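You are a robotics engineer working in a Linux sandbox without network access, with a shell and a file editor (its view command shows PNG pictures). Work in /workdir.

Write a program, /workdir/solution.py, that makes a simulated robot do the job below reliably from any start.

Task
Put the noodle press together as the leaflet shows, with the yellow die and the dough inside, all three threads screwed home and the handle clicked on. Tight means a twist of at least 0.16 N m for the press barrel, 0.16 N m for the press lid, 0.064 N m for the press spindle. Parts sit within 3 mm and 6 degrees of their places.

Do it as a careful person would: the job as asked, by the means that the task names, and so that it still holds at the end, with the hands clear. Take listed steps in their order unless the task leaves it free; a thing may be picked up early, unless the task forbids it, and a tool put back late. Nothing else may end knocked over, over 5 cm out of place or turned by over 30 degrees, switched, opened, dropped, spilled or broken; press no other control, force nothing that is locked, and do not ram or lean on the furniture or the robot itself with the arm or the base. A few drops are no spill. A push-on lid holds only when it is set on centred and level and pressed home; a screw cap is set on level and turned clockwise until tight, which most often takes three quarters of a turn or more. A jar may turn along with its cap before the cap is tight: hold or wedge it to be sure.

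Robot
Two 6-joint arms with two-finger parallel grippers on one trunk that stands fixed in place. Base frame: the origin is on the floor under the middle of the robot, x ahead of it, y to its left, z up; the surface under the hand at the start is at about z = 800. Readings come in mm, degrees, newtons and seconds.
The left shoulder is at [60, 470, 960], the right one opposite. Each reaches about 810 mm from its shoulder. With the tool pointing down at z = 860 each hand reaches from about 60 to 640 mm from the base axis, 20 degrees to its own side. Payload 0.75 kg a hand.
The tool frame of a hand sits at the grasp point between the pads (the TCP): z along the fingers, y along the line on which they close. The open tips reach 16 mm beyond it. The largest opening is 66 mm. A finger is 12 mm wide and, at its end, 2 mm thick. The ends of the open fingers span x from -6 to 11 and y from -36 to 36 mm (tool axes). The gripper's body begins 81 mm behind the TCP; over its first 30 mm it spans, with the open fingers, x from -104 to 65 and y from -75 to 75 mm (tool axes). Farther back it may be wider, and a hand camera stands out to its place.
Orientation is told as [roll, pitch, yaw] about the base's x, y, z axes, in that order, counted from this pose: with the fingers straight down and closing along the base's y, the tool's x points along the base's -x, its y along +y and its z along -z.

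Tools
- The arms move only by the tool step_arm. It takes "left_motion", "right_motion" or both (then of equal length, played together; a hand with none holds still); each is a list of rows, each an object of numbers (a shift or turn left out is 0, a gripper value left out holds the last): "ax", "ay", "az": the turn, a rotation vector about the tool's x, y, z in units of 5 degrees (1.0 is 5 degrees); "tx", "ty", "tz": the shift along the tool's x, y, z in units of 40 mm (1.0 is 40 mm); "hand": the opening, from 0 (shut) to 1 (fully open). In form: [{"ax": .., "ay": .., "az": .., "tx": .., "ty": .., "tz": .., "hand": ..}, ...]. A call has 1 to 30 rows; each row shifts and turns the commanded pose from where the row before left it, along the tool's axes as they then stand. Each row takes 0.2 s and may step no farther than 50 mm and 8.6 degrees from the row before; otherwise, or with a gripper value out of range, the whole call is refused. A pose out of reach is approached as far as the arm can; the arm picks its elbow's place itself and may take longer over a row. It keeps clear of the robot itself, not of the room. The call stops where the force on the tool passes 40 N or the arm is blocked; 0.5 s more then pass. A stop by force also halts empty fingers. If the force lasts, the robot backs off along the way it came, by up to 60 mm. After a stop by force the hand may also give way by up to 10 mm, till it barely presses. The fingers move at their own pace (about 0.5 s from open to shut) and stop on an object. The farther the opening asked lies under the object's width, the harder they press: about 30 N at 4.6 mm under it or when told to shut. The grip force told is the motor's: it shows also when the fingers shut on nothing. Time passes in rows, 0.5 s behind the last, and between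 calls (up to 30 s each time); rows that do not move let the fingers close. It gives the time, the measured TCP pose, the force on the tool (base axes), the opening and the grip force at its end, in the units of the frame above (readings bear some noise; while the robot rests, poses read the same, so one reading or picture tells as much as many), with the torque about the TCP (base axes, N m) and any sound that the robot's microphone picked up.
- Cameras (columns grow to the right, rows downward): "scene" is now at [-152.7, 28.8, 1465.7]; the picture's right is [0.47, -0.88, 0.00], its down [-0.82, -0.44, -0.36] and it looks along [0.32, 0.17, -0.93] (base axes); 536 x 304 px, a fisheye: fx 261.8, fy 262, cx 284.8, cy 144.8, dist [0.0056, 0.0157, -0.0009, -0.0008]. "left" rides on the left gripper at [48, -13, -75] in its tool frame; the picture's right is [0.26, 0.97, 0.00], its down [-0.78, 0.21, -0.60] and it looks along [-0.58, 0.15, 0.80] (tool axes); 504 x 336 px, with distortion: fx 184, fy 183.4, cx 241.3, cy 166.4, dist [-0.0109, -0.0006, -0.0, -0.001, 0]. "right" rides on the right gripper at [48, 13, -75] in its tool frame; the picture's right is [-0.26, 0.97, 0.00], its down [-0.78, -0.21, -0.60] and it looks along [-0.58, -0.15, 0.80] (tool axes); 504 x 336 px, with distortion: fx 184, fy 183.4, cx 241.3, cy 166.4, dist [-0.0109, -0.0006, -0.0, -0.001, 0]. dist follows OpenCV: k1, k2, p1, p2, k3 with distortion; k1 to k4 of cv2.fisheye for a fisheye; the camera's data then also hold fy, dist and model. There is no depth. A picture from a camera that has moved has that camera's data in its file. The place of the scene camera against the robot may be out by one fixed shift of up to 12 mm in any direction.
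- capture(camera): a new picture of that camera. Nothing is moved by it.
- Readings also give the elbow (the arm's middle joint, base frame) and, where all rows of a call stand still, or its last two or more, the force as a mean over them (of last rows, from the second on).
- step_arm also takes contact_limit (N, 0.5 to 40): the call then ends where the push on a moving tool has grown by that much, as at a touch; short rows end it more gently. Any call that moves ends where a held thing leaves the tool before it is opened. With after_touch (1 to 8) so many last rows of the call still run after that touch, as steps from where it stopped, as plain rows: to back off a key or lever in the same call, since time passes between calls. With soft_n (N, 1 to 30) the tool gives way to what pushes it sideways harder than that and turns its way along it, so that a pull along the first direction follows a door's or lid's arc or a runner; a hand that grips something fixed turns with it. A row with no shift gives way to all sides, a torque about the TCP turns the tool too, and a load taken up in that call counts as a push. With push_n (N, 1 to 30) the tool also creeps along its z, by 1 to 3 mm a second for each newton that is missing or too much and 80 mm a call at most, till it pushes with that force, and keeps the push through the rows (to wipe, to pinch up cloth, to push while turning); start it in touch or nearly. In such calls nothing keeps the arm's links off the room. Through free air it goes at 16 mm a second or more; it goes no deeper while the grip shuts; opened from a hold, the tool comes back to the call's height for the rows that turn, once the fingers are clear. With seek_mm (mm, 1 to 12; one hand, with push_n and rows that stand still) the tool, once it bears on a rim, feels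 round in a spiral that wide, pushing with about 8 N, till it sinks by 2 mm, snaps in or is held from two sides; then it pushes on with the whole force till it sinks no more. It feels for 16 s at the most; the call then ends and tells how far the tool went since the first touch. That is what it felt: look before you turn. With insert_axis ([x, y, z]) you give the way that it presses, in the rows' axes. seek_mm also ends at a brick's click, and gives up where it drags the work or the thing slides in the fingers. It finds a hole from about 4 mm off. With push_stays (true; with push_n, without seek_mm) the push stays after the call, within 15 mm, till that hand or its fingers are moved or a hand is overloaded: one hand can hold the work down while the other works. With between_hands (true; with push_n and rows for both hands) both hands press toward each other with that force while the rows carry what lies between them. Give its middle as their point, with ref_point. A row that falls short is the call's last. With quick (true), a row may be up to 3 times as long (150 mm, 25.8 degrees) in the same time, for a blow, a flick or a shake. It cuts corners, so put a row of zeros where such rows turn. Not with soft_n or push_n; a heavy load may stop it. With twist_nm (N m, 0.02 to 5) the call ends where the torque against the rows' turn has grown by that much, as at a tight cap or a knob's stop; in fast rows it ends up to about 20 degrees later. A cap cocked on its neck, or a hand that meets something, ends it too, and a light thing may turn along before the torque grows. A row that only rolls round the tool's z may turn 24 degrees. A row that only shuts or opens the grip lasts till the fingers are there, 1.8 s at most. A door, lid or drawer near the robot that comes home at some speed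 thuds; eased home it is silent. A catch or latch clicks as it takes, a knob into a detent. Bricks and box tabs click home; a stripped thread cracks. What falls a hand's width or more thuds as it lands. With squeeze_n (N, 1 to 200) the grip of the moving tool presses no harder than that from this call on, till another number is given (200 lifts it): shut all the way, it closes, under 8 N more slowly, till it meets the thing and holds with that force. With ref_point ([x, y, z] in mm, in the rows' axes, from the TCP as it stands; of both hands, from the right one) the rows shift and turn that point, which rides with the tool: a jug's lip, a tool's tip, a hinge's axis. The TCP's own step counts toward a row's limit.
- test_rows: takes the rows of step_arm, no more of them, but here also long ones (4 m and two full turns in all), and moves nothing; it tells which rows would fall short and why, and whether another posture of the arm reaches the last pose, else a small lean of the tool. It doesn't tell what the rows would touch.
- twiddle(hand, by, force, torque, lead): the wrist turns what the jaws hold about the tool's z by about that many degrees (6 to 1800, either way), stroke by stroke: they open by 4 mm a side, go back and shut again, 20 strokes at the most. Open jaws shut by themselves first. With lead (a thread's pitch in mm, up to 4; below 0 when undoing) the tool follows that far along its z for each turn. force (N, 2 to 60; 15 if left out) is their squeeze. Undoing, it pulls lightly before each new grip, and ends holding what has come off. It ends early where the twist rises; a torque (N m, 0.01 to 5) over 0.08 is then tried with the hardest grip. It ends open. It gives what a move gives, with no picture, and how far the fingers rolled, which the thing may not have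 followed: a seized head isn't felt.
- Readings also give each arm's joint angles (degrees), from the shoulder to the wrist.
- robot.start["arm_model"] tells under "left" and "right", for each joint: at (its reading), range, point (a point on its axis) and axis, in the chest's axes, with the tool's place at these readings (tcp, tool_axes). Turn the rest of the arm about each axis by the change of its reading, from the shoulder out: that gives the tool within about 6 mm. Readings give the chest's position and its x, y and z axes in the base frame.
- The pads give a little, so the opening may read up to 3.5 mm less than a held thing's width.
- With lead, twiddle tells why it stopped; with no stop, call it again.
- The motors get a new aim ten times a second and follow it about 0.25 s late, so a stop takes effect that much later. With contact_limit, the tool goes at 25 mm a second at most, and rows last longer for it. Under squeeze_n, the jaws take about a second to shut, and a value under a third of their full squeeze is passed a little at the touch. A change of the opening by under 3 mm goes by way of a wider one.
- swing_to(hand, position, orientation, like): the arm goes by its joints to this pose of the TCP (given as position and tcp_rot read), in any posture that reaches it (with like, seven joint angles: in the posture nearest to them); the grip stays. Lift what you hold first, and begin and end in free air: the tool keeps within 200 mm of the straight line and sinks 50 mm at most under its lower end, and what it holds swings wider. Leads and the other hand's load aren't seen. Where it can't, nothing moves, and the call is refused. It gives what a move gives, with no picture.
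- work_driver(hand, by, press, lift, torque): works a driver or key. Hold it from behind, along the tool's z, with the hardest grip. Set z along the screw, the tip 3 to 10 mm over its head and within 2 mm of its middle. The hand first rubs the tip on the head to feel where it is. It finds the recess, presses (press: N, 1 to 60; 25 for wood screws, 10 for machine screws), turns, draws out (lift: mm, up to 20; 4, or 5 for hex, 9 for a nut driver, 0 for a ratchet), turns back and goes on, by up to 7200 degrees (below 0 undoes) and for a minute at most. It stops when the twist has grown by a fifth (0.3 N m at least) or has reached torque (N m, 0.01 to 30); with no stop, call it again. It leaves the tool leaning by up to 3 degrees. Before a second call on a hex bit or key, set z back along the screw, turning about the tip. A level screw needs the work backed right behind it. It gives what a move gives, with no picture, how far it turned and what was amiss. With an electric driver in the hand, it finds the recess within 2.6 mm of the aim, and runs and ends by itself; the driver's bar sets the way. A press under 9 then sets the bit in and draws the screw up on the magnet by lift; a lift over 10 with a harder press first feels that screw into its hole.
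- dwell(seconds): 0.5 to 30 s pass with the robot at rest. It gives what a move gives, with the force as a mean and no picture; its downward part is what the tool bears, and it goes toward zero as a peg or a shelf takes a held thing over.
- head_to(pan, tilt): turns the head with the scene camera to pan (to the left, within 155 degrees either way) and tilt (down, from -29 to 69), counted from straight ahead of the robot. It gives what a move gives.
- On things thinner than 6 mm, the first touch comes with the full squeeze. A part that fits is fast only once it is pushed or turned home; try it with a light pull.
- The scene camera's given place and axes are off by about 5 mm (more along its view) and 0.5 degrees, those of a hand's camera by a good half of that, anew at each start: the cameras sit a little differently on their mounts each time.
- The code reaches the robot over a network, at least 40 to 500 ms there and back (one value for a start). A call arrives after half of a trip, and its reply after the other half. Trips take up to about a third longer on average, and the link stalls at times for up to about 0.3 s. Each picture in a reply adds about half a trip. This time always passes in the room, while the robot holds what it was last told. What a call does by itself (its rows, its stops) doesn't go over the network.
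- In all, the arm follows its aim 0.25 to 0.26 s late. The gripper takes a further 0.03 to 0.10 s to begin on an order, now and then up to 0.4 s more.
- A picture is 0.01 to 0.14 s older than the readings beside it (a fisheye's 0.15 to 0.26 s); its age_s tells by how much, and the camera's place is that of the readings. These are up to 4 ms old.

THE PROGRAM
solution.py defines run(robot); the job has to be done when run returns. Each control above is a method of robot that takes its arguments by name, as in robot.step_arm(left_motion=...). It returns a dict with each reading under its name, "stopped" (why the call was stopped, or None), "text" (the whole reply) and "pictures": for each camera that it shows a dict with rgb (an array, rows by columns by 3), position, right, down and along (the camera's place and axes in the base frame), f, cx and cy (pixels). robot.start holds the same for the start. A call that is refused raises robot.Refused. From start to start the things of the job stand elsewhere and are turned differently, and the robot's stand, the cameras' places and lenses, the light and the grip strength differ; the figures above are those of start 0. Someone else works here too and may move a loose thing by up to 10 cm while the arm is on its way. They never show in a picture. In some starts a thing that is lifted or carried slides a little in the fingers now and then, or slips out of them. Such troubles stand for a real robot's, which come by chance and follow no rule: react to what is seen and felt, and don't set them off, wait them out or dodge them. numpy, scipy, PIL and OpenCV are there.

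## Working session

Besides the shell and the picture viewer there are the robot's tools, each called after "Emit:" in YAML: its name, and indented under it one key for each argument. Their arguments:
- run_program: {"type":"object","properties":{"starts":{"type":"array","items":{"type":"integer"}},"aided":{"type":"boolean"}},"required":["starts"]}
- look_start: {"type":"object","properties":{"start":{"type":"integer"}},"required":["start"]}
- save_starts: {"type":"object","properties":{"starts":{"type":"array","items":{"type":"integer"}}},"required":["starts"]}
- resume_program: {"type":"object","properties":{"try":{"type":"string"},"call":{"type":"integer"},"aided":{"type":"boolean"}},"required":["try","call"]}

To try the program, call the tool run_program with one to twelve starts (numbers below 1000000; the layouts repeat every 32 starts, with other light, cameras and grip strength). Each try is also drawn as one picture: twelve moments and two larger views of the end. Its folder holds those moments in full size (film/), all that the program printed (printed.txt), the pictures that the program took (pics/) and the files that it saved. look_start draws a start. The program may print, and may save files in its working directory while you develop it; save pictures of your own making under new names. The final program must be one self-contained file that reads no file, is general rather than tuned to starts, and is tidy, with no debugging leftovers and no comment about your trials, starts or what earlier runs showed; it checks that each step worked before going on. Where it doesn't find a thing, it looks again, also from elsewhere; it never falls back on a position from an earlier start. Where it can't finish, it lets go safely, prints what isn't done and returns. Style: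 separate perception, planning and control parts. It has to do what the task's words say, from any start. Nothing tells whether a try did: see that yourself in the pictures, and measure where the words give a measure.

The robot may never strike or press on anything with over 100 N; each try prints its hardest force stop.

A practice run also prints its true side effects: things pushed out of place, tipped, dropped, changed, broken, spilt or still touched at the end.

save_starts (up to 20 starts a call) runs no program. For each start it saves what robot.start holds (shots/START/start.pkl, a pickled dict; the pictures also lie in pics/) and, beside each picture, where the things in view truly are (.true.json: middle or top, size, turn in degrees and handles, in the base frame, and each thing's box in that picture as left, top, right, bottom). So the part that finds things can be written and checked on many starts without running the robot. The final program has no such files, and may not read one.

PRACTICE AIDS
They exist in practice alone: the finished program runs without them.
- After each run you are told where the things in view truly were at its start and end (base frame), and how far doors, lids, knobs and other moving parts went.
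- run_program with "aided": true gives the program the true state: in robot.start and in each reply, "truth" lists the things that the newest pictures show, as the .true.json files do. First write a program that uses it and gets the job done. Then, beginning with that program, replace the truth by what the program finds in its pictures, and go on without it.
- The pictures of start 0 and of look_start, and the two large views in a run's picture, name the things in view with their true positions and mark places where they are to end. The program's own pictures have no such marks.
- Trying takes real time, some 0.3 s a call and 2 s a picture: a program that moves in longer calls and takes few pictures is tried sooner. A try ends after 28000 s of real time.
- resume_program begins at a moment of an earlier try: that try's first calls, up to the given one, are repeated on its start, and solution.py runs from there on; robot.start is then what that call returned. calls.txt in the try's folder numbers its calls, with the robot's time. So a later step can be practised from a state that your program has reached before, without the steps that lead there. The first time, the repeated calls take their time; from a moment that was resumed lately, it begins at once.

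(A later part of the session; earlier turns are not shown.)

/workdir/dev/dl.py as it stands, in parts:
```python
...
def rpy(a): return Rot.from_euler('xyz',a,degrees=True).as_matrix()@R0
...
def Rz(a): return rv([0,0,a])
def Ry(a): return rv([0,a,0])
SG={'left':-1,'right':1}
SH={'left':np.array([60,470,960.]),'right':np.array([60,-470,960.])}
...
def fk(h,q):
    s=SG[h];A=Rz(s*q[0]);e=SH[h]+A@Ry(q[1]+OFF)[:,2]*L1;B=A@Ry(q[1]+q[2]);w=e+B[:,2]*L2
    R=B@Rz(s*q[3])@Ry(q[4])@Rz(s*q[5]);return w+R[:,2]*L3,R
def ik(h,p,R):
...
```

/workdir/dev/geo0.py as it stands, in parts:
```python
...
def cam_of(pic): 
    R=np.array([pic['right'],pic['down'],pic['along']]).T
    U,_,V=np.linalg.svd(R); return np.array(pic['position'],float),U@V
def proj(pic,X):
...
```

View /workdir/dev/m.png

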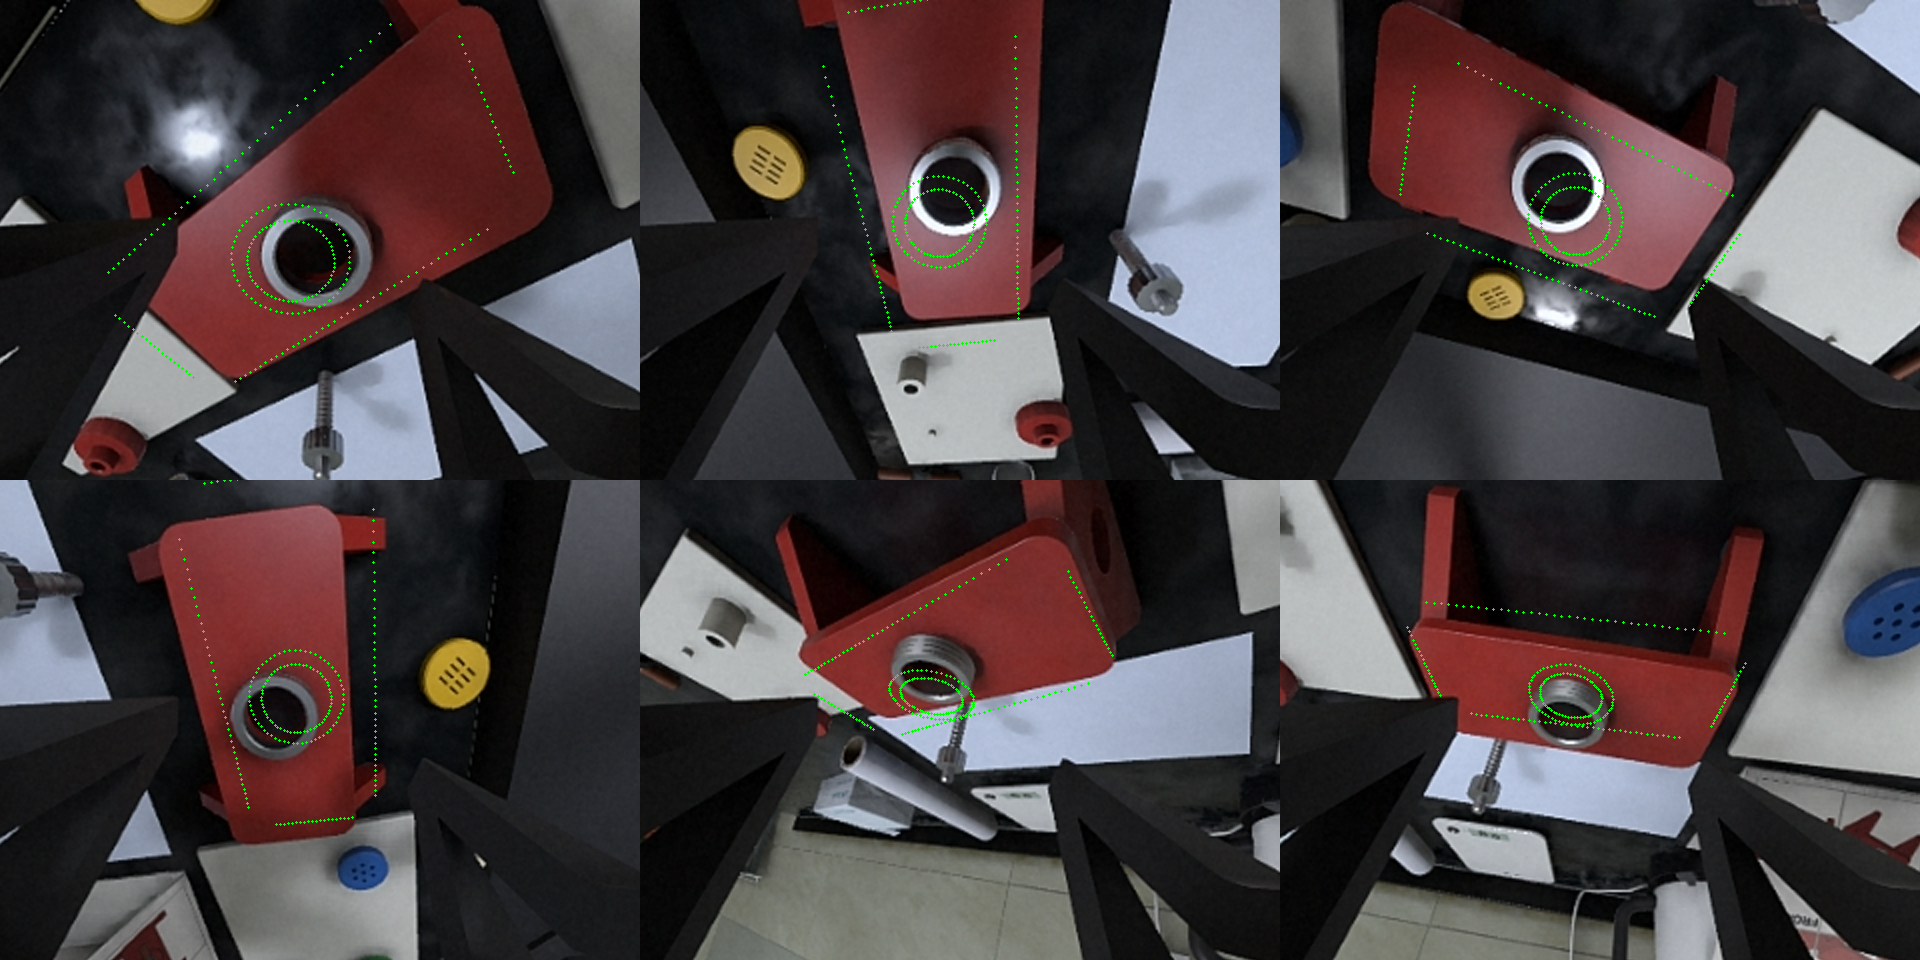

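```bash
mkdir -p /workdir/src; cd /workdir/src; cat > a_geometry.py <<'E'
"""Puts the noodle press together: die, barrel, dough, piston, lid, spindle, handle.

The file has five parts: geometry, models of the things, perception, planning and control,
followed by the job itself. Lengths are in mm, angles in degrees, poses are 4 x 4 matrices.
"""
from dataclasses import dataclass, field
from functools import cached_property

import cv2
import numpy as np
from scipy.optimize import least_squares
from scipy.spatial.transform import Rotation

# ======================================================================================
# Geometry
# ======================================================================================

X, Y, Z = np.eye(3)


def unit(v):
    v = np.asarray(v, float)
    return v / np.maximum(np.linalg.norm(v, axis=-1, keepdims=True), 1e-12)


def norm(v):
    return float(np.linalg.norm(v))


def rot(vector):
    """Rotation matrix of a rotation vector."""
    return cv2.Rodrigues(np.radians(np.asarray(vector, float)))[0]


def rotvec(matrix):
    return Rotation.from_matrix(matrix[:3, :3]).as_rotvec(degrees=True)


def pose(position=(0, 0, 0), rotation=None):
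    out = np.eye(4)
    out[:3, 3] = position
    if rotation is not None:
        out[:3, :3] = rotation[:3, :3]
    return out


def shift(x=0.0, y=0.0, z=0.0):
    return pose((x, y, z))


def turn(axis, angle):
    return pose(rotation=rot(np.asarray(axis, float) * angle))


def inv(t):
    return pose(-t[:3, :3].T @ t[:3, 3], t[:3, :3].T)


def apply(t, points):
    return np.asarray(points, float) @ t[:3, :3].T + t[:3, 3]


def nudge(t, step):
    """The pose moved by a shift and a rotation vector, both in its own axes."""
    return t @ pose(step[:3], rot(step[3:]))


def offset(a, b):
    """The step that nudges pose a into pose b."""
    d = inv(a) @ b
    return np.concatenate([d[:3, 3], rotvec(d)])


def angle_between(a, b):
    return float(np.degrees(np.arctan2(norm(np.cross(a, b)), np.dot(a, b))))


def swing(a, b):
    """The shortest rotation that takes direction a to direction b."""
    axis = np.cross(a, b)
    if norm(axis) < 1e-9:
        axis = np.cross(a, X if abs(a[0]) < 0.9 else Y)
    return rot(unit(axis) * angle_between(a, b))


def heading(v):
    return float(np.degrees(np.arctan2(v[1], v[0])))


def wrap(angle, period=360.0):
    return (angle + period / 2) % period - period / 2


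def tilt(t):
    return angle_between(t[:3, 2], Z)


class Solid:
    """A convex prism along its own z: a cylinder (with a bore, if any) or a polygon's extrusion."""

    def __init__(self, colour, z0, z1, radius=0.0, bore=0.0, polygon=None, frame=None, ribs=False):
        self.colour, self.z0, self.z1, self.radius, self.bore = colour, z0, z1, radius, bore
        self.frame = np.eye(4) if frame is None else frame
        self.to_own = inv(self.frame)
        self.ribs = ribs
        self.polygon = None if polygon is None else np.array(polygon, float)
        if polygon is not None:
            self.sides = np.roll(self.polygon, -1, 0) - self.polygon
            self.normals = unit(self.sides[:, ::-1] * [1, -1])
            self.levels = (self.normals * self.polygon).sum(1)

    def _loop(self, spacing, radius):
        """Points round the cross-section, and the outward normals there."""
        if self.polygon is None:
            count = max(10, int(2 * np.pi * radius / spacing))
            angles = np.arange(count) * 2 * np.pi / count
            normals = np.c_[np.cos(angles), np.sin(angles)]
            return normals * radius, normals
        lengths = np.linalg.norm(self.sides, axis=1)
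        ends = np.cumsum(lengths)
        along = np.arange(spacing / 2, ends[-1], spacing)
        side = np.searchsorted(ends, along)
        share = 1 - (ends[side] - along) / lengths[side]
        return self.polygon[side] + self.sides[side] * share[:, None], self.normals[side]

    def edges(self, eye, spacing):
        """Edge samples as seen from the eye: points, tangents and directions that lead off the solid."""
        eye = apply(self.to_own, eye)
        found = []
        for radius, side in ((self.radius, 1), (self.bore, -1))[:2 if self.bore else 1]:
            xy, normals = self._loop(spacing, radius)
            flat = np.zeros(len(xy))
            for z, up in ((self.z0, -1), (self.z1, 1)):
                found.append((np.c_[xy, flat + z], np.c_[-normals[:, 1], normals[:, 0], flat],
                              np.c_[side * normals, flat + (up if side > 0 else 0)]))
        if self.polygon is not None:
            corners = self.polygon if self.ribs else []
            outward = unit(self.normals + np.roll(self.normals, 1, 0))
        elif norm(eye[:2]) > self.radius:
            spread = np.arccos(self.radius / norm(eye[:2]))
            angles = np.arctan2(eye[1], eye[0]) + np.array([spread, -spread])
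            outward = np.c_[np.cos(angles), np.sin(angles)]
            corners = outward * self.radius
        else:
            corners = outward = []
        count = max(1, int((self.z1 - self.z0) / spacing))
        heights = self.z0 + (np.arange(count) + 0.5) * (self.z1 - self.z0) / count
        for corner, out in zip(corners, outward):
            found.append((np.c_[np.tile(corner, (count, 1)), heights], np.tile(Z, (count, 1)),
                          np.tile([*out, 0.0], (count, 1))))
        points, tangents, outward = (np.vstack(column) for column in zip(*found))
        return apply(self.frame, points), tangents @ self.frame[:3, :3].T, outward @ self.frame[:3, :3].T

    def entry(self, eye, points, margin=0.0):
        """Where the rays from the eye through the points enter (1 is at the point; inf is a miss)."""
        eye = apply(self.to_own, eye)
        rays = apply(self.to_own, points) - eye
        normals, levels = np.array([Z, -Z]), np.array([self.z1, -self.z0])
        if self.polygon is not None:
            normals = np.vstack([normals, np.c_[self.normals, np.zeros(len(self.normals))]])
            levels = np.concatenate([levels, self.levels])
        slope = rays @ normals.T
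        slope[np.abs(slope) < 1e-9] = 1e-9
        cross = (levels + margin - normals @ eye) / slope
        near = np.maximum(np.where(slope < 0, cross, 0).max(1), 0)
        far = np.where(slope > 0, cross, np.inf).min(1)
        if self.polygon is None:
            a = np.maximum((rays[:, :2] ** 2).sum(1), 1e-9)
            middle = -(rays[:, :2] @ eye[:2]) / a
            square = middle ** 2 - (eye[:2] @ eye[:2] - (self.radius + margin) ** 2) / a
            half = np.sqrt(np.maximum(square, 0))
            near = np.maximum(near, middle - half)
            far = np.where(square > 0, np.minimum(far, middle + half), -1)
        return np.where(near < far, near, np.inf)

    def distance(self, points):
        """Signed distance of the points from the solid (exact enough near it)."""
        own = apply(self.to_own, points)
        if self.polygon is None:
            across = np.hypot(own[:, 0], own[:, 1]) - self.radius
        else:
            across = (own[:, :2] @ self.normals.T - self.levels).max(1)
        along = np.maximum(own[:, 2] - self.z1, self.z0 - own[:, 2])
        return np.where((across > 0) & (along > 0), np.hypot(across, along), np.maximum(across, along))

    def skin(self, spacing):
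        """Points on the side faces and the ends."""
        xy, _ = self._loop(spacing, self.radius)
        middle = xy.mean(0)
        heights = np.linspace(self.z0, self.z1, max(2, int((self.z1 - self.z0) / spacing) + 1))
        layers = [np.c_[xy, np.full(len(xy), z)] for z in heights]
        layers += [np.c_[(xy[::2] + middle) / 2, np.full(len(xy[::2]), z)] for z in (self.z0, self.z1)]
        return apply(self.frame, np.vstack(layers))

    def moved(self, t):
        return Solid(self.colour, self.z0, self.z1, self.radius, self.bore, self.polygon, t @ self.frame, self.ribs)


def placed(solids, t):
    return [solid.moved(t) for solid in solids]


def rectangle(x0, x1, y0, y1):
    return [(x0, y0), (x1, y0), (x1, y1), (x0, y1)]


def rounded_rectangle(half_x, half_y, corner):
    return [((half_x - corner) * sx + corner * np.cos(a), (half_y - corner) * sy + corner * np.sin(a))
            for k, (sx, sy) in enumerate([(1, 1), (-1, 1), (-1, -1), (1, -1)])
            for a in np.radians(90 * k + np.array([0, 30, 60, 90]))]
E
cat > /workdir/dev/fit0.py <<'E'
"""prototype of View / search / refine"""
exec(open('/workdir/src/a_geometry.py').read())
import pickle
np.set_printoptions(precision=2,suppress=True,linewidth=170)
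def picture_pose(pic):
    u,_,v=np.linalg.svd(np.array([pic['right'],pic['down'],pic['along']]).T); return pose(pic['position'],u@v)
def ramp(v,a,b): return np.clip((v-a)/(b-a),0,1)
class View:
    def __init__(s,pic):
        s.pic=pic; s.rgb=pic['rgb']; s.h,s.w=s.rgb.shape[:2]; s.f=np.array([pic['f'],pic['fy']]); s.c=np.array([pic['cx'],pic['cy']]); s.k=pic['dist']; s.pose=picture_pose(pic)
        s.free=np.ones((s.h,s.w),np.float32)
    def project(s,P):
        if s.pic['model']=='fisheye':
            r=np.maximum(np.hypot(P[...,0],P[...,1]),1e-9);t=np.arctan2(r,P[...,2]);t2=t*t;k=s.k
            return P[...,:2]*(t*(1+t2*(k[0]+t2*(k[1]+t2*(k[2]+t2*k[3]))))/r)[...,None]*s.f+s.c
        xy=np.clip(P[...,:2]/np.maximum(P[...,2:],1.),-3,3);x,y=xy[...,0],xy[...,1];k1,k2,p1,p2,k3=s.k;r=x*x+y*y;g=1+r*(k1+r*(k2+r*k3))
        return np.stack([x*g+2*p1*x*y+p2*(r+2*x*x),y*g+p1*(r+2*y*y)+2*p2*x*y],-1)*s.f+s.c
    @cached_property
    def lab(s):
        return cv2.GaussianBlur(cv2.cvtColor(s.rgb.astype(np.float32)/255,cv2.COLOR_RGB2Lab),(0,0),0.7)
    def sample(s,img,uv):
        uv=uv.astype(np.float32)
        if uv.ndim==2: return cv2.remap(img,uv[:,None,0],uv[:,None,1],cv2.INTER_LINEAR)[:,0]
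        return cv2.remap(img,uv[...,0],uv[...,1],cv2.INTER_LINEAR,borderMode=cv2.BORDER_REPLICATE)
def outline(view,solids,T,px=3.0,occ=()):
    """T: model->camera"""
    eye=inv(T)[:3,3]; sp=px*max(norm(eye-[0,0,solids[0].z1]),60)/view.f[0]
    E=[s.edges(eye,sp) for s in solids]; own=np.concatenate([np.full(len(e[0]),i) for i,e in enumerate(E)])
    P,Tn,O=(np.vstack(c) for c in zip(*E))
    vis=np.min([s.entry(eye,P,-0.15) for s in solids],0)>0.999
    C=apply(T,P); uv=view.project(C)
    vis&=(C[:,2]>15)&(uv[:,0]>3)&(uv[:,1]>3)&(uv[:,0]<view.w-4)&(uv[:,1]<view.h-4)
    for s in occ: vis&=s.entry(np.zeros(3),C,1.5)>1
    vis&=view.sample(view.free,uv)>.5
    P,Tn,O,own,C,uv=P[vis],Tn[vis],O[vis],own[vis],C[vis],uv[vis]
    if len(P)==0: return None
    t=view.project(apply(T,P+Tn*.1))-uv; n=unit(t[:,::-1]*[1,-1])
    side=unit(np.cross(Tn,P-eye)); side*=np.where((side*O).sum(1)<0,-1,1)[:,None]
    n*=np.where(((view.project(apply(T,P+side*.1))-uv)*n).sum(1)<0,-1,1)[:,None]
    d=np.linalg.norm(P-eye,axis=1)[:,None]/view.f[0]
    def what(Q):
        e=np.array([s.entry(eye,Q) for s in solids]); return np.where(np.isfinite(e.min(0)),e.argmin(0),-1)
    return dict(P=P,uv=uv,n=n,own=own,ins=what(P-side*d*.7),out=what(P+side*d*.7),len=np.linalg.norm(t,axis=1)*10*sp/px)
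def draw(view,o,im=None,sc=2,col=(0,255,0)):
    if im is None: im=cv2.resize(view.rgb,None,fx=sc,fy=sc,interpolation=cv2.INTER_CUBIC)
    if o is not None:
        for (u,v),k in zip(o['uv'],o['out']): cv2.circle(im,(int((u+.5)*sc*16-8),int((v+.5)*sc*16-8)),10,col if k<0 else (0,200,255),-1,cv2.LINE_AA,4)
    return im
def measure(view,o,sig):
    reach=max(3,2.5*sig); st=np.arange(-reach-.5,reach+.6,.5)
    pr=view.sample(view.lab,o['uv'][:,None]+o['n'][:,None]*st[None,:,None])
    g=np.linalg.norm((pr[:,2:]-pr[:,:-2])*[1,1.,1.],axis=2); st=st[1:-1]
    pk=(g[:,1:-1]>=g[:,:-2])&(g[:,1:-1]>g[:,2:])
    den=g[:,:-2]-2*g[:,1:-1]+g[:,2:]
    pos=st[1:-1]+.25*(g[:,:-2]-g[:,2:])/np.minimum(den,-1e-6)*pk
    w=pk*g[:,1:-1]**2/(g[:,1:-1]**2+3.**2)*np.sqrt(g[:,1:-1])*np.exp(-.5*(pos/sig)**2)
    tot=w.sum(1)
    return (w*pos).sum(1)/(tot+1e-9),tot/(tot+.5)
def jac(view,o,T):
    J=[]
    for k in range(6):
        e=np.zeros(6);e[k]=.01
        J.append(((view.project(apply(nudge(T,e),o['P']))-o['uv'])*o['n']).sum(1)/.01)
    return np.array(J).T
def refine(view,solids,T,sigs=(5,4,3,2,1.5,1,1,.8),prior=(30,30,30,8,8,8),occ=()):
    T0=T;W=np.diag(1/np.array(prior,float)**2)
    for sig in sigs:
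      for it in range(2):
        o=outline(view,solids,T,occ=occ)
        if o is None: return T,0
        r,w=measure(view,o,sig); J=jac(view,o,T); w0=w
        w=w*np.where(o['out']==o['ins'],.4,1)/(sig*2)**2
        H=J.T@(J*w[:,None])+W
        T=nudge(T,np.linalg.solve(H,J.T@(w*r)+W@offset(T,T0)))
    return T,w0.mean()
E
cat > /workdir/dev/geo1.py <<'E'
exec(open('/workdir/dev/fit0.py').read())
import sys
def stand(g):
    L,W,cr,zt,th,ro,ri,zr,lx,lt,fw,tw=g
    s=[Solid('red',zt-th,zt,polygon=rounded_rectangle(L,W,cr)),Solid('steel',zt,zr,ro,ri)]
    F=np.eye(4);F[:3,:3]=np.array([Y,Z,X]).T
    for k in(1,-1): s.append(Solid('red',k*lx-lt/2,k*lx+lt/2,polygon=[(-fw,0),(fw,0),(fw,8),(tw,zt-th),(-tw,zt-th),(-fw,8)],frame=F,ribs=True))
    return s
G=np.array([85,38,12,70,10,22,16,82,76,14,72,34.])
def coarse(view,solids,T):
    a=view.lab[...,1]; red=ramp(a,12,22).astype(np.float32); red=cv2.GaussianBlur(red,(0,0),1.5)
    best=None
    for roll in(-4,0,4):
      for sc in (.93,1,1.07):
        T1=turn(Z,roll)@T; c=apply(T1,[0,0,70]); T1=pose(c*(sc-1))@T1
        o=outline(view,solids,T1); m=(o['out']<0)|((o['out']==0)&(o['ins']==1)); sg=np.where(o['ins']==1,-1,1)[m]
        d=np.stack(np.meshgrid(np.arange(-36,37,2),np.arange(-36,37,2)),-1).reshape(-1,2)
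        S=((view.sample(red,(o['uv']-2*o['n'])[m][:,None]+d)-view.sample(red,(o['uv']+2*o['n'])[m][:,None]+d))*sg[:,None]).mean(0)
        k=S.argmax()
        if best is None or S[k]>best[0]:
            c=apply(T1,[0,0,70]); c2=c+np.r_[d[k]/view.f*c[2],0]
            best=S[k],pose(rotation=swing(c,c2))@T1
    return best[1]
if __name__=='__main__':
    data=[]
    for run,st in(('006_start9',pose([335,120,800],rot(Z*-90))),('006_start3',pose([343,161,800],rot(Z*-99)))):
        for e in pickle.load(open(f'../runs/{run}/log.pkl','rb')):
            v=View(e['pic']); T=inv(v.pose)@st; S=stand(G)
            T,sc=refine(v,S,coarse(v,S,T)); data.append([v,T,sc,st,e])
    for it in range(8):
        S=stand(G); rows=[];H=np.eye(len(G))*.5;b=np.zeros(len(G))
        for d in data:
            v,T=d[:2]; T,d[2]=refine(v,S,T,sigs=(2,1.2) if it<4 else (1,)); d[1]=T
            if d[2]<.4: continue
            o=outline(v,S,T); r,w=measure(v,o,2 if it<3 else 1); J=jac(v,o,T); eye=inv(T)[:3,3]
            Jg=[]
            for k in range(len(G)):
                g=G.copy();g[k]+=.05;o2=outline(v,stand(g),T,px=.5)
                from scipy.spatial import cKDTree
                dd,ii=cKDTree(np.c_[o2['P'],o2['own']*5]).query(np.c_[o['P'],o['own']*5])
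                Jg.append(np.where(dd<.6,((o2['uv'][ii]-o['uv'])*o2['n'][ii]).sum(1)/.05,0).clip(-3,3))
            Jg=np.array(Jg).T; A=J.T@(J*w[:,None]);B=J.T@(Jg*w[:,None]);K=np.linalg.solve(A+1e-6*np.eye(6),B)
            Jr=Jg-J@K; H+=Jr.T@(Jr*w[:,None]); b+=Jr.T@(w*r)
        for k in(0,7): H[k,k]+=1e6
        G=G+np.linalg.solve(H,b); print(G,np.mean([d[2] for d in data]))
    pickle.dump([(d[1],d[2],d[3],d[4]) for d in data],open('geo1.pkl','wb'))
    ims=[draw(d[0],outline(d[0],stand(G),d[1]))[0:480,180:820] for d in [data[k] for k in (0,6,9,10,17,25)]]
    cv2.imwrite('m.png',np.vstack([np.hstack(ims[:3]),np.hstack(ims[3:])])[...,::-1])
    for d in data: print(round(d[2],2),offset(d[0].pose,d[3]@inv(d[1])))
E
cd ../dev; time python3 geo1.py
```

```text
[85.   39.6  11.62 69.8   9.26 21.6  16.11 82.   76.4  13.93 72.82 33.09] 0.7716527321067397
[85.   40.1  11.72 69.74  9.19 21.55 16.23 82.   76.61 14.13 72.98 31.98] 0.8116613934249405
[85.   40.19 11.88 69.7   9.08 21.53 16.27 82.   76.66 14.21 72.86 31.35] 0.8194471203366784
[85.   40.14 11.86 69.65  8.96 21.6  16.19 82.   76.65 14.19 72.93 31.03] 0.8206236450542331
[85.   40.13 11.8  69.62  8.8  21.6  16.17 82.   76.65 14.17 72.93 30.65] 0.8129650075203773
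[85.   40.13 11.8  69.62  8.68 21.59 16.16 82.   76.65 14.15 72.95 30.44] 0.8131517835135138
[85.   40.12 11.85 69.6   8.62 21.58 16.15 82.   76.64 14.14 72.88 30.33] 0.8129066200800149
[85.   40.11 11.89 69.6   8.56 21.57 16.14 82.   76.64 14.14 72.89 30.13] 0.813468468038698
0.75 [-0.28  1.73 -0.72  0.07 -3.05 -3.71]
0.79 [ 0.74  1.17 -1.32 -0.03 -3.63 -3.48]
0.84 [-2.29  0.34  1.79 -4.21 -1.02 -1.6 ]
0.83 [-2.83  1.86  2.94 -3.8   3.05  1.31]
0.8 [-1.05  6.75  2.05  0.3   4.5   2.7 ]
0.78 [ 3.47  6.33 -3.01  4.99 -1.93 -2.  ]
0.84 [ 2.73  8.33 -2.11  5.05  2.25  0.98]
0.84 [ 2.35  1.46 -1.26  0.08 -4.23 -2.96]
0.81 [-2.94  5.34 -1.54  0.18 -0.9  -4.22]
0.78 [-0.98  5.52 -1.83 -0.9   1.83 -3.85]
0.79 [ 2.13  1.17 -4.4   3.92  0.94 -2.5 ]
0.81 [-0.45  5.71 -0.7  -3.47  1.59 -2.85]
0.77 [ 4.39  1.03 -6.55  2.85  2.8  -2.06]
0.81 [ 4.29  0.23 -0.3  -0.07 -5.17 -2.14]
0.81 [ 1.02  1.36 -1.22  0.01 -3.65 -3.48]
0.8 [-5.78 -2.5   3.32 -1.84 -0.14 -0.59]
0.83 [-5.21 -2.47  3.71 -1.83 -0.28 -0.59]
0.84 [-4.19  2.3   7.1  -1.43  1.73  0.64]
0.84 [1.83 4.89 6.62 0.87 2.18 0.97]
0.81 [7.29 4.37 4.13 2.61 1.01 0.06]
0.82 [ 0.27 -4.85 -0.06 -0.01 -1.65 -1.68]
0.84 [ 6.61 -2.25 -0.46  2.06 -1.11 -1.38]
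0.85 [-4.04 -2.34  3.81 -1.86 -0.42 -0.74]
0.83 [-6.69  0.05  2.29 -1.71  0.02 -0.64]
0.8 [-5.66 -0.55 -0.23 -2.54 -0.53 -0.62]
0.82 [-5.22 -5.43 -6.64 -0.34 -1.37 -2.  ]
0.8 [-3.4   0.83  3.29 -1.03  1.94  0.33]
0.8 [-7.26 -3.95 -8.82  0.75 -1.43 -1.69]
0.83 [-5.04 -5.23  4.67 -2.36 -0.27 -0.72]
0.84 [-5.09 -2.9   3.62 -1.94 -0.29 -0.6 ]
real	1m27.810s
user	1m22.600s
sys	0m6.256s
```

View /workdir/dev/m.png

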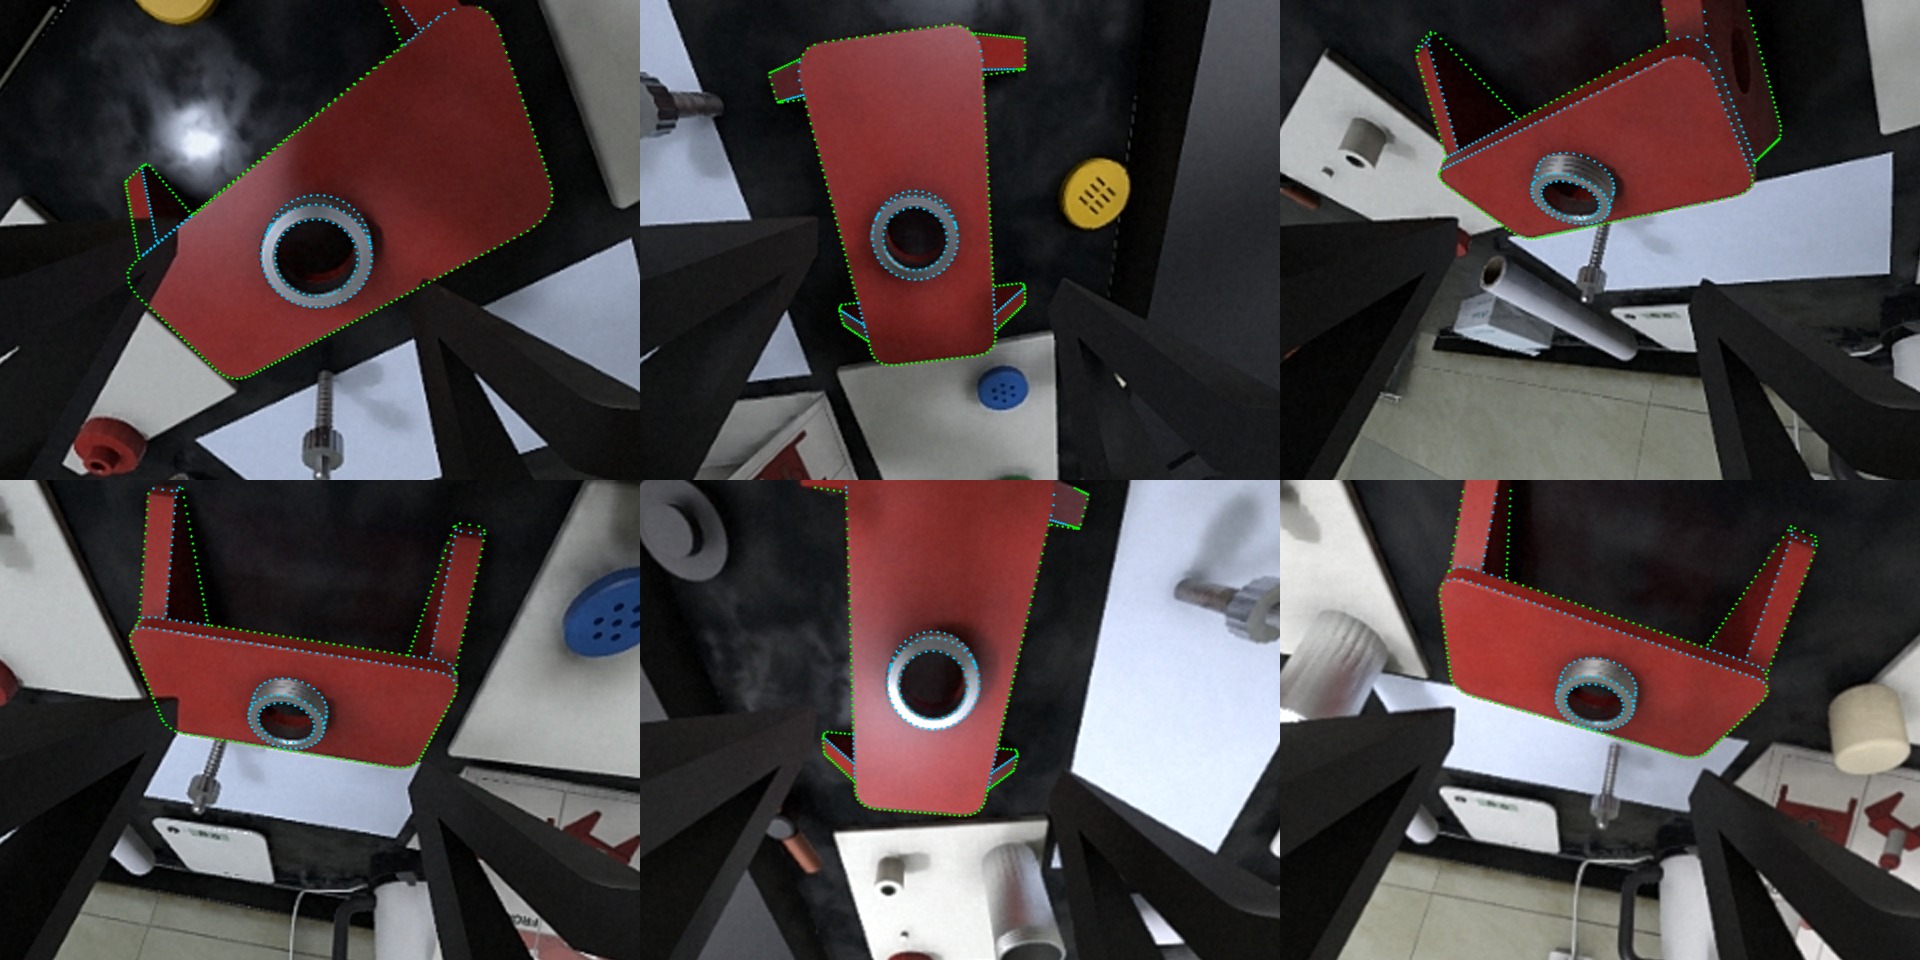

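```bash
cd /workdir/dev; cat > cal0.py <<'E'
exec(open('/workdir/dev/fit0.py').read())
import dl
D=pickle.load(open('geo1.pkl','rb'))
def chain(h,q):
    s=dl.SG[h];A=dl.Rz(s*q[0]);e=dl.SH[h]+A@dl.Ry(q[1]+dl.OFF)[:,2]*dl.L1;B=A@dl.Ry(q[1]+q[2]);w=e+B[:,2]*dl.L2
    C=B@dl.Rz(s*q[3]);R=C@dl.Ry(q[4])@dl.Rz(s*q[5])
    pts=[dl.SH[h],dl.SH[h],e,w,w,w];ax=[s*Z,A[:,1],A[:,1],s*B[:,2],C[:,1],s*R[:,2]]
    ms=[(1,.8,(dl.SH[h]+e)/2),(2,.8,(e+w)/2),(5,.9,w+R[:,2]*80)]
    tau=np.array([sum(np.cross(c-pts[j],-Z*m*9.81/1000)@ax[j] for k,m,c in ms if k>=j) for j in range(6)])
    return tau
for part in (D[:15],D[15:]):
    obs=[]
    for T,sc,st,e in part:
        s=e['state'];h='left';Tr=pose(s[h+'_position'],dl.rpy(s[h+'_tcp_rot']));q=np.delete(s[h+'_joint angles'],2)
        qc=dl.ik(h,*e['cmd'][h])
        obs.append((T,st,q,inv(Tr)@picture_pose(e['pic']),chain(h,q),Tr,qc))
    mount=obs[0][3]
    print('mount spread',np.std([offset(mount,o[3]) for o in obs],0))
    def res(x,mode):
        r=[]
        for T,st,q,m,tau,Tr,qc in obs:
            dq=x[:6]+(x[15:21]*tau if mode>0 else 0)+(x[21:27]*np.tanh((qc-q)/.15) if mode>1 else 0)+(x[27:33]*np.tanh(tau/.05) if mode>2 else 0)
            Tt=Tr@inv(pose(*dl.fk('left',q)))@pose(*dl.fk('left',q+dq))
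            C=nudge(Tt@mount,x[6:12]); S=nudge(st,[x[12],x[13],0,0,0,x[14]])
            d=offset(T,inv(C)@S); d[:3]+=np.cross(np.radians(d[3:]),[0,0,80])
            r.append(d/[.5,.5,.5,.2,.2,.2])
        return np.r_[np.ravel(r),x/np.r_[[3]*6,3,3,3,.4,.4,.4,.4,.4,.4,[2]*6,[1]*6,[1]*6]]
    for mode in range(4):
        f=least_squares(res,np.zeros(33),args=(mode,));x=f.x
        r=f.fun[:90].reshape(-1,6)*[.5,.5,.5,.2,.2,.2]
        print(mode,'rms',np.sqrt((r**2).mean(0)),'\n dq',x[:6],'mount',x[6:12],'st',x[12:15],'\n comp',x[15:21],'lash',x[21:27],'glash',x[27:33])
    print(r); print(np.array([o[4] for o in obs])[[0,9,10,11,13]])
E
python3 cal0.py
```

```text
mount spread [0.3 0.2 0.3 0.  0.  0. ]
0 rms [0.4 0.5 0.9 0.2 0.2 0.2] 
 dq [-1.3 -0.6  0.6  4.8 -1.6 -1.7] mount [0.4 3.3 1.4 0.5 0.1 0.1] st [ 2.2  1.8 -0.3] 
 comp [0. 0. 0. 0. 0. 0.] lash [0. 0. 0. 0. 0. 0.] glash [0. 0. 0. 0. 0. 0.]
1 rms [0.5 0.5 0.3 0.2 0.3 0.2] 
 dq [-1.3 -1.6  0.2  4.9 -1.8 -1.9] mount [0.4 3.5 1.1 0.5 0.2 0.2] st [ 0.9  0.8 -0.4] 
 comp [-0.   0.1  0.3 -0.4 -0.1  0. ] lash [0. 0. 0. 0. 0. 0.] glash [0. 0. 0. 0. 0. 0.]
2 rms [0.5 0.4 0.3 0.2 0.2 0.1] 
 dq [-1.4 -1.7  0.2  4.8 -1.8 -2. ] mount [0.3 3.4 1.2 0.5 0.2 0.2] st [ 0.9  0.8 -0.5] 
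 comp [ 0.   0.1  0.3 -0.2 -0.  -0. ] lash [ 0.  -0.   0.   0.1  0.   0.1] glash [0. 0. 0. 0. 0. 0.]
3 rms [0.4 0.4 0.3 0.3 0.3 0.1] 
 dq [-1.4 -1.6  0.1  4.8 -1.8 -2. ] mount [0.2 3.5 1.2 0.5 0.2 0.1] st [ 0.8  0.7 -0.5] 
 comp [0.  0.1 0.3 0.  0.4 0. ] lash [ 0.1 -0.  -0.   0.2  0.   0.1] glash [-0.  -0.2  0.  -0.1 -0.1  0. ]
[[-0.1 -0.1 -0.6  0.1  0.  -0.1]
 [-0.   0.3  0.1  0.1 -0.2 -0.1]
 [-0.1 -0.1 -0.1  0.1 -0.1 -0. ]
 [ 0.   0.2 -0.  -0.1 -0.2  0.1]
 [-0.5 -0.1 -0.2  0.2 -0.2  0.1]
 [-0.6  0.1  0.1 -0.2 -0.2 -0.3]
 [-0.4 -0.2 -0.1  0.  -0.1 -0.1]
 [-0.2  0.1  0.4  0.  -0.2 -0.1]
 [ 0.7  0.5  0.4 -0.4  0.6  0.1]
 [ 0.5  0.2 -0.  -0.4  0.2  0.1]
 [ 0.4 -0.9  0.2  0.2  0.2  0.3]
 [-0.3  0.4  0.  -0.6  0.1  0.1]
 [ 0.2 -0.7  0.4  0.3  0.1  0.1]
 [-0.8 -0.5 -0.3  0.2 -0.4 -0. ]
 [ 0.1 -0.1 -0.2  0.1 -0.2 -0.2]]
[[ 0.   6.7  3.6  0.  -0.   0. ]
 [ 0.   3.   3.8  0.   0.5 -0. ]
 [ 0.   4.7  3.7  0.3  0.1  0. ]
 [ 0.   4.4  3.8 -0.2  0.2  0. ]
 [ 0.   8.   3.6  0.  -0.2 -0. ]]
mount spread [0.4 0.4 0.4 0.1 0.  0. ]
0 rms [0.4 0.5 1.  0.3 0.2 0.2] 
 dq [ 1.  -0.3  0.4 -0.2 -2.4  0.7] mount [ 1.7 -0.6  2.4  0.2 -0.  -0. ] st [ 1.8  2.5 -0.8] 
 comp [0. 0. 0. 0. 0. 0.] lash [0. 0. 0. 0. 0. 0.] glash [0. 0. 0. 0. 0. 0.]
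1 rms [0.4 0.4 0.2 0.3 0.2 0.2] 
 dq [ 1.  -1.5 -0.3 -0.1 -2.7  0.5] mount [ 1.7 -0.2  1.9  0.3  0.  -0. ] st [ 0.5  0.9 -0.9] 
 comp [-0.   0.1  0.4 -0.2 -0.2  0. ] lash [0. 0. 0. 0. 0. 0.] glash [0. 0. 0. 0. 0. 0.]
2 rms [0.4 0.5 0.2 0.3 0.2 0.2] 
 dq [ 0.9 -1.5 -0.2 -0.1 -2.7  0.5] mount [ 1.6 -0.2  2.   0.3  0.  -0. ] st [ 0.5  0.8 -0.9] 
 comp [-0.   0.1  0.3 -0.2 -0.2 -0. ] lash [0. 0. 0. 0. 0. 0.] glash [0. 0. 0. 0. 0. 0.]
3 rms [0.3 0.5 0.2 0.3 0.2 0.2] 
 dq [ 0.9 -1.4 -0.2 -0.2 -2.7  0.5] mount [ 1.6 -0.2  2.   0.3  0.  -0. ] st [ 0.5  0.8 -0.9] 
 comp [ 0.   0.1  0.3 -0.7  0.1 -0. ] lash [ 0.  -0.   0.   0.1  0.   0. ] glash [-0.  -0.2 -0.   0.2 -0.1  0. ]
[[ 0.3 -0.3 -0.2 -0.1  0.1 -0.1]
 [ 0.2  0.3 -0.1 -0.1 -0.  -0.1]
 [-0.1 -0.  -0.3  0.1 -0.1 -0. ]
 [-0.4 -0.  -0.2  0.  -0.3  0. ]
 [-0.1 -0.4 -0.2  0.3 -0.1  0.1]
 [-0.2  0.2  0.  -0.1 -0.3 -0.1]
 [-0.3 -0.6 -0.1  0.1 -0.3 -0.1]
 [-0.3  0.5  0.3 -0.2 -0.2 -0.1]
 [ 0.1  0.8  0.1 -0.4  0.4  0.1]
 [ 0.3 -0.6  0.1  0.  -0.1 -0.2]
 [ 0.5 -0.7  0.2  0.5  0.2  0.6]
 [-0.5  0.4  0.2 -0.6  0.1  0.2]
 [ 0.3 -0.4 -0.   0.6  0.1  0.4]
 [-0.6 -0.7 -0.4  0.5 -0.4 -0.1]
 [ 0.   0.1  0.1 -0.  -0.1 -0.2]]
[[ 0.   6.2  3.6  0.  -0.  -0. ]
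 [ 0.   2.4  3.8  0.   0.4 -0. ]
 [ 0.   4.3  3.7  0.3  0.1 -0. ]
 [ 0.   3.9  3.8 -0.2  0.2 -0. ]
 [ 0.   7.4  3.6  0.  -0.2 -0. ]]
```

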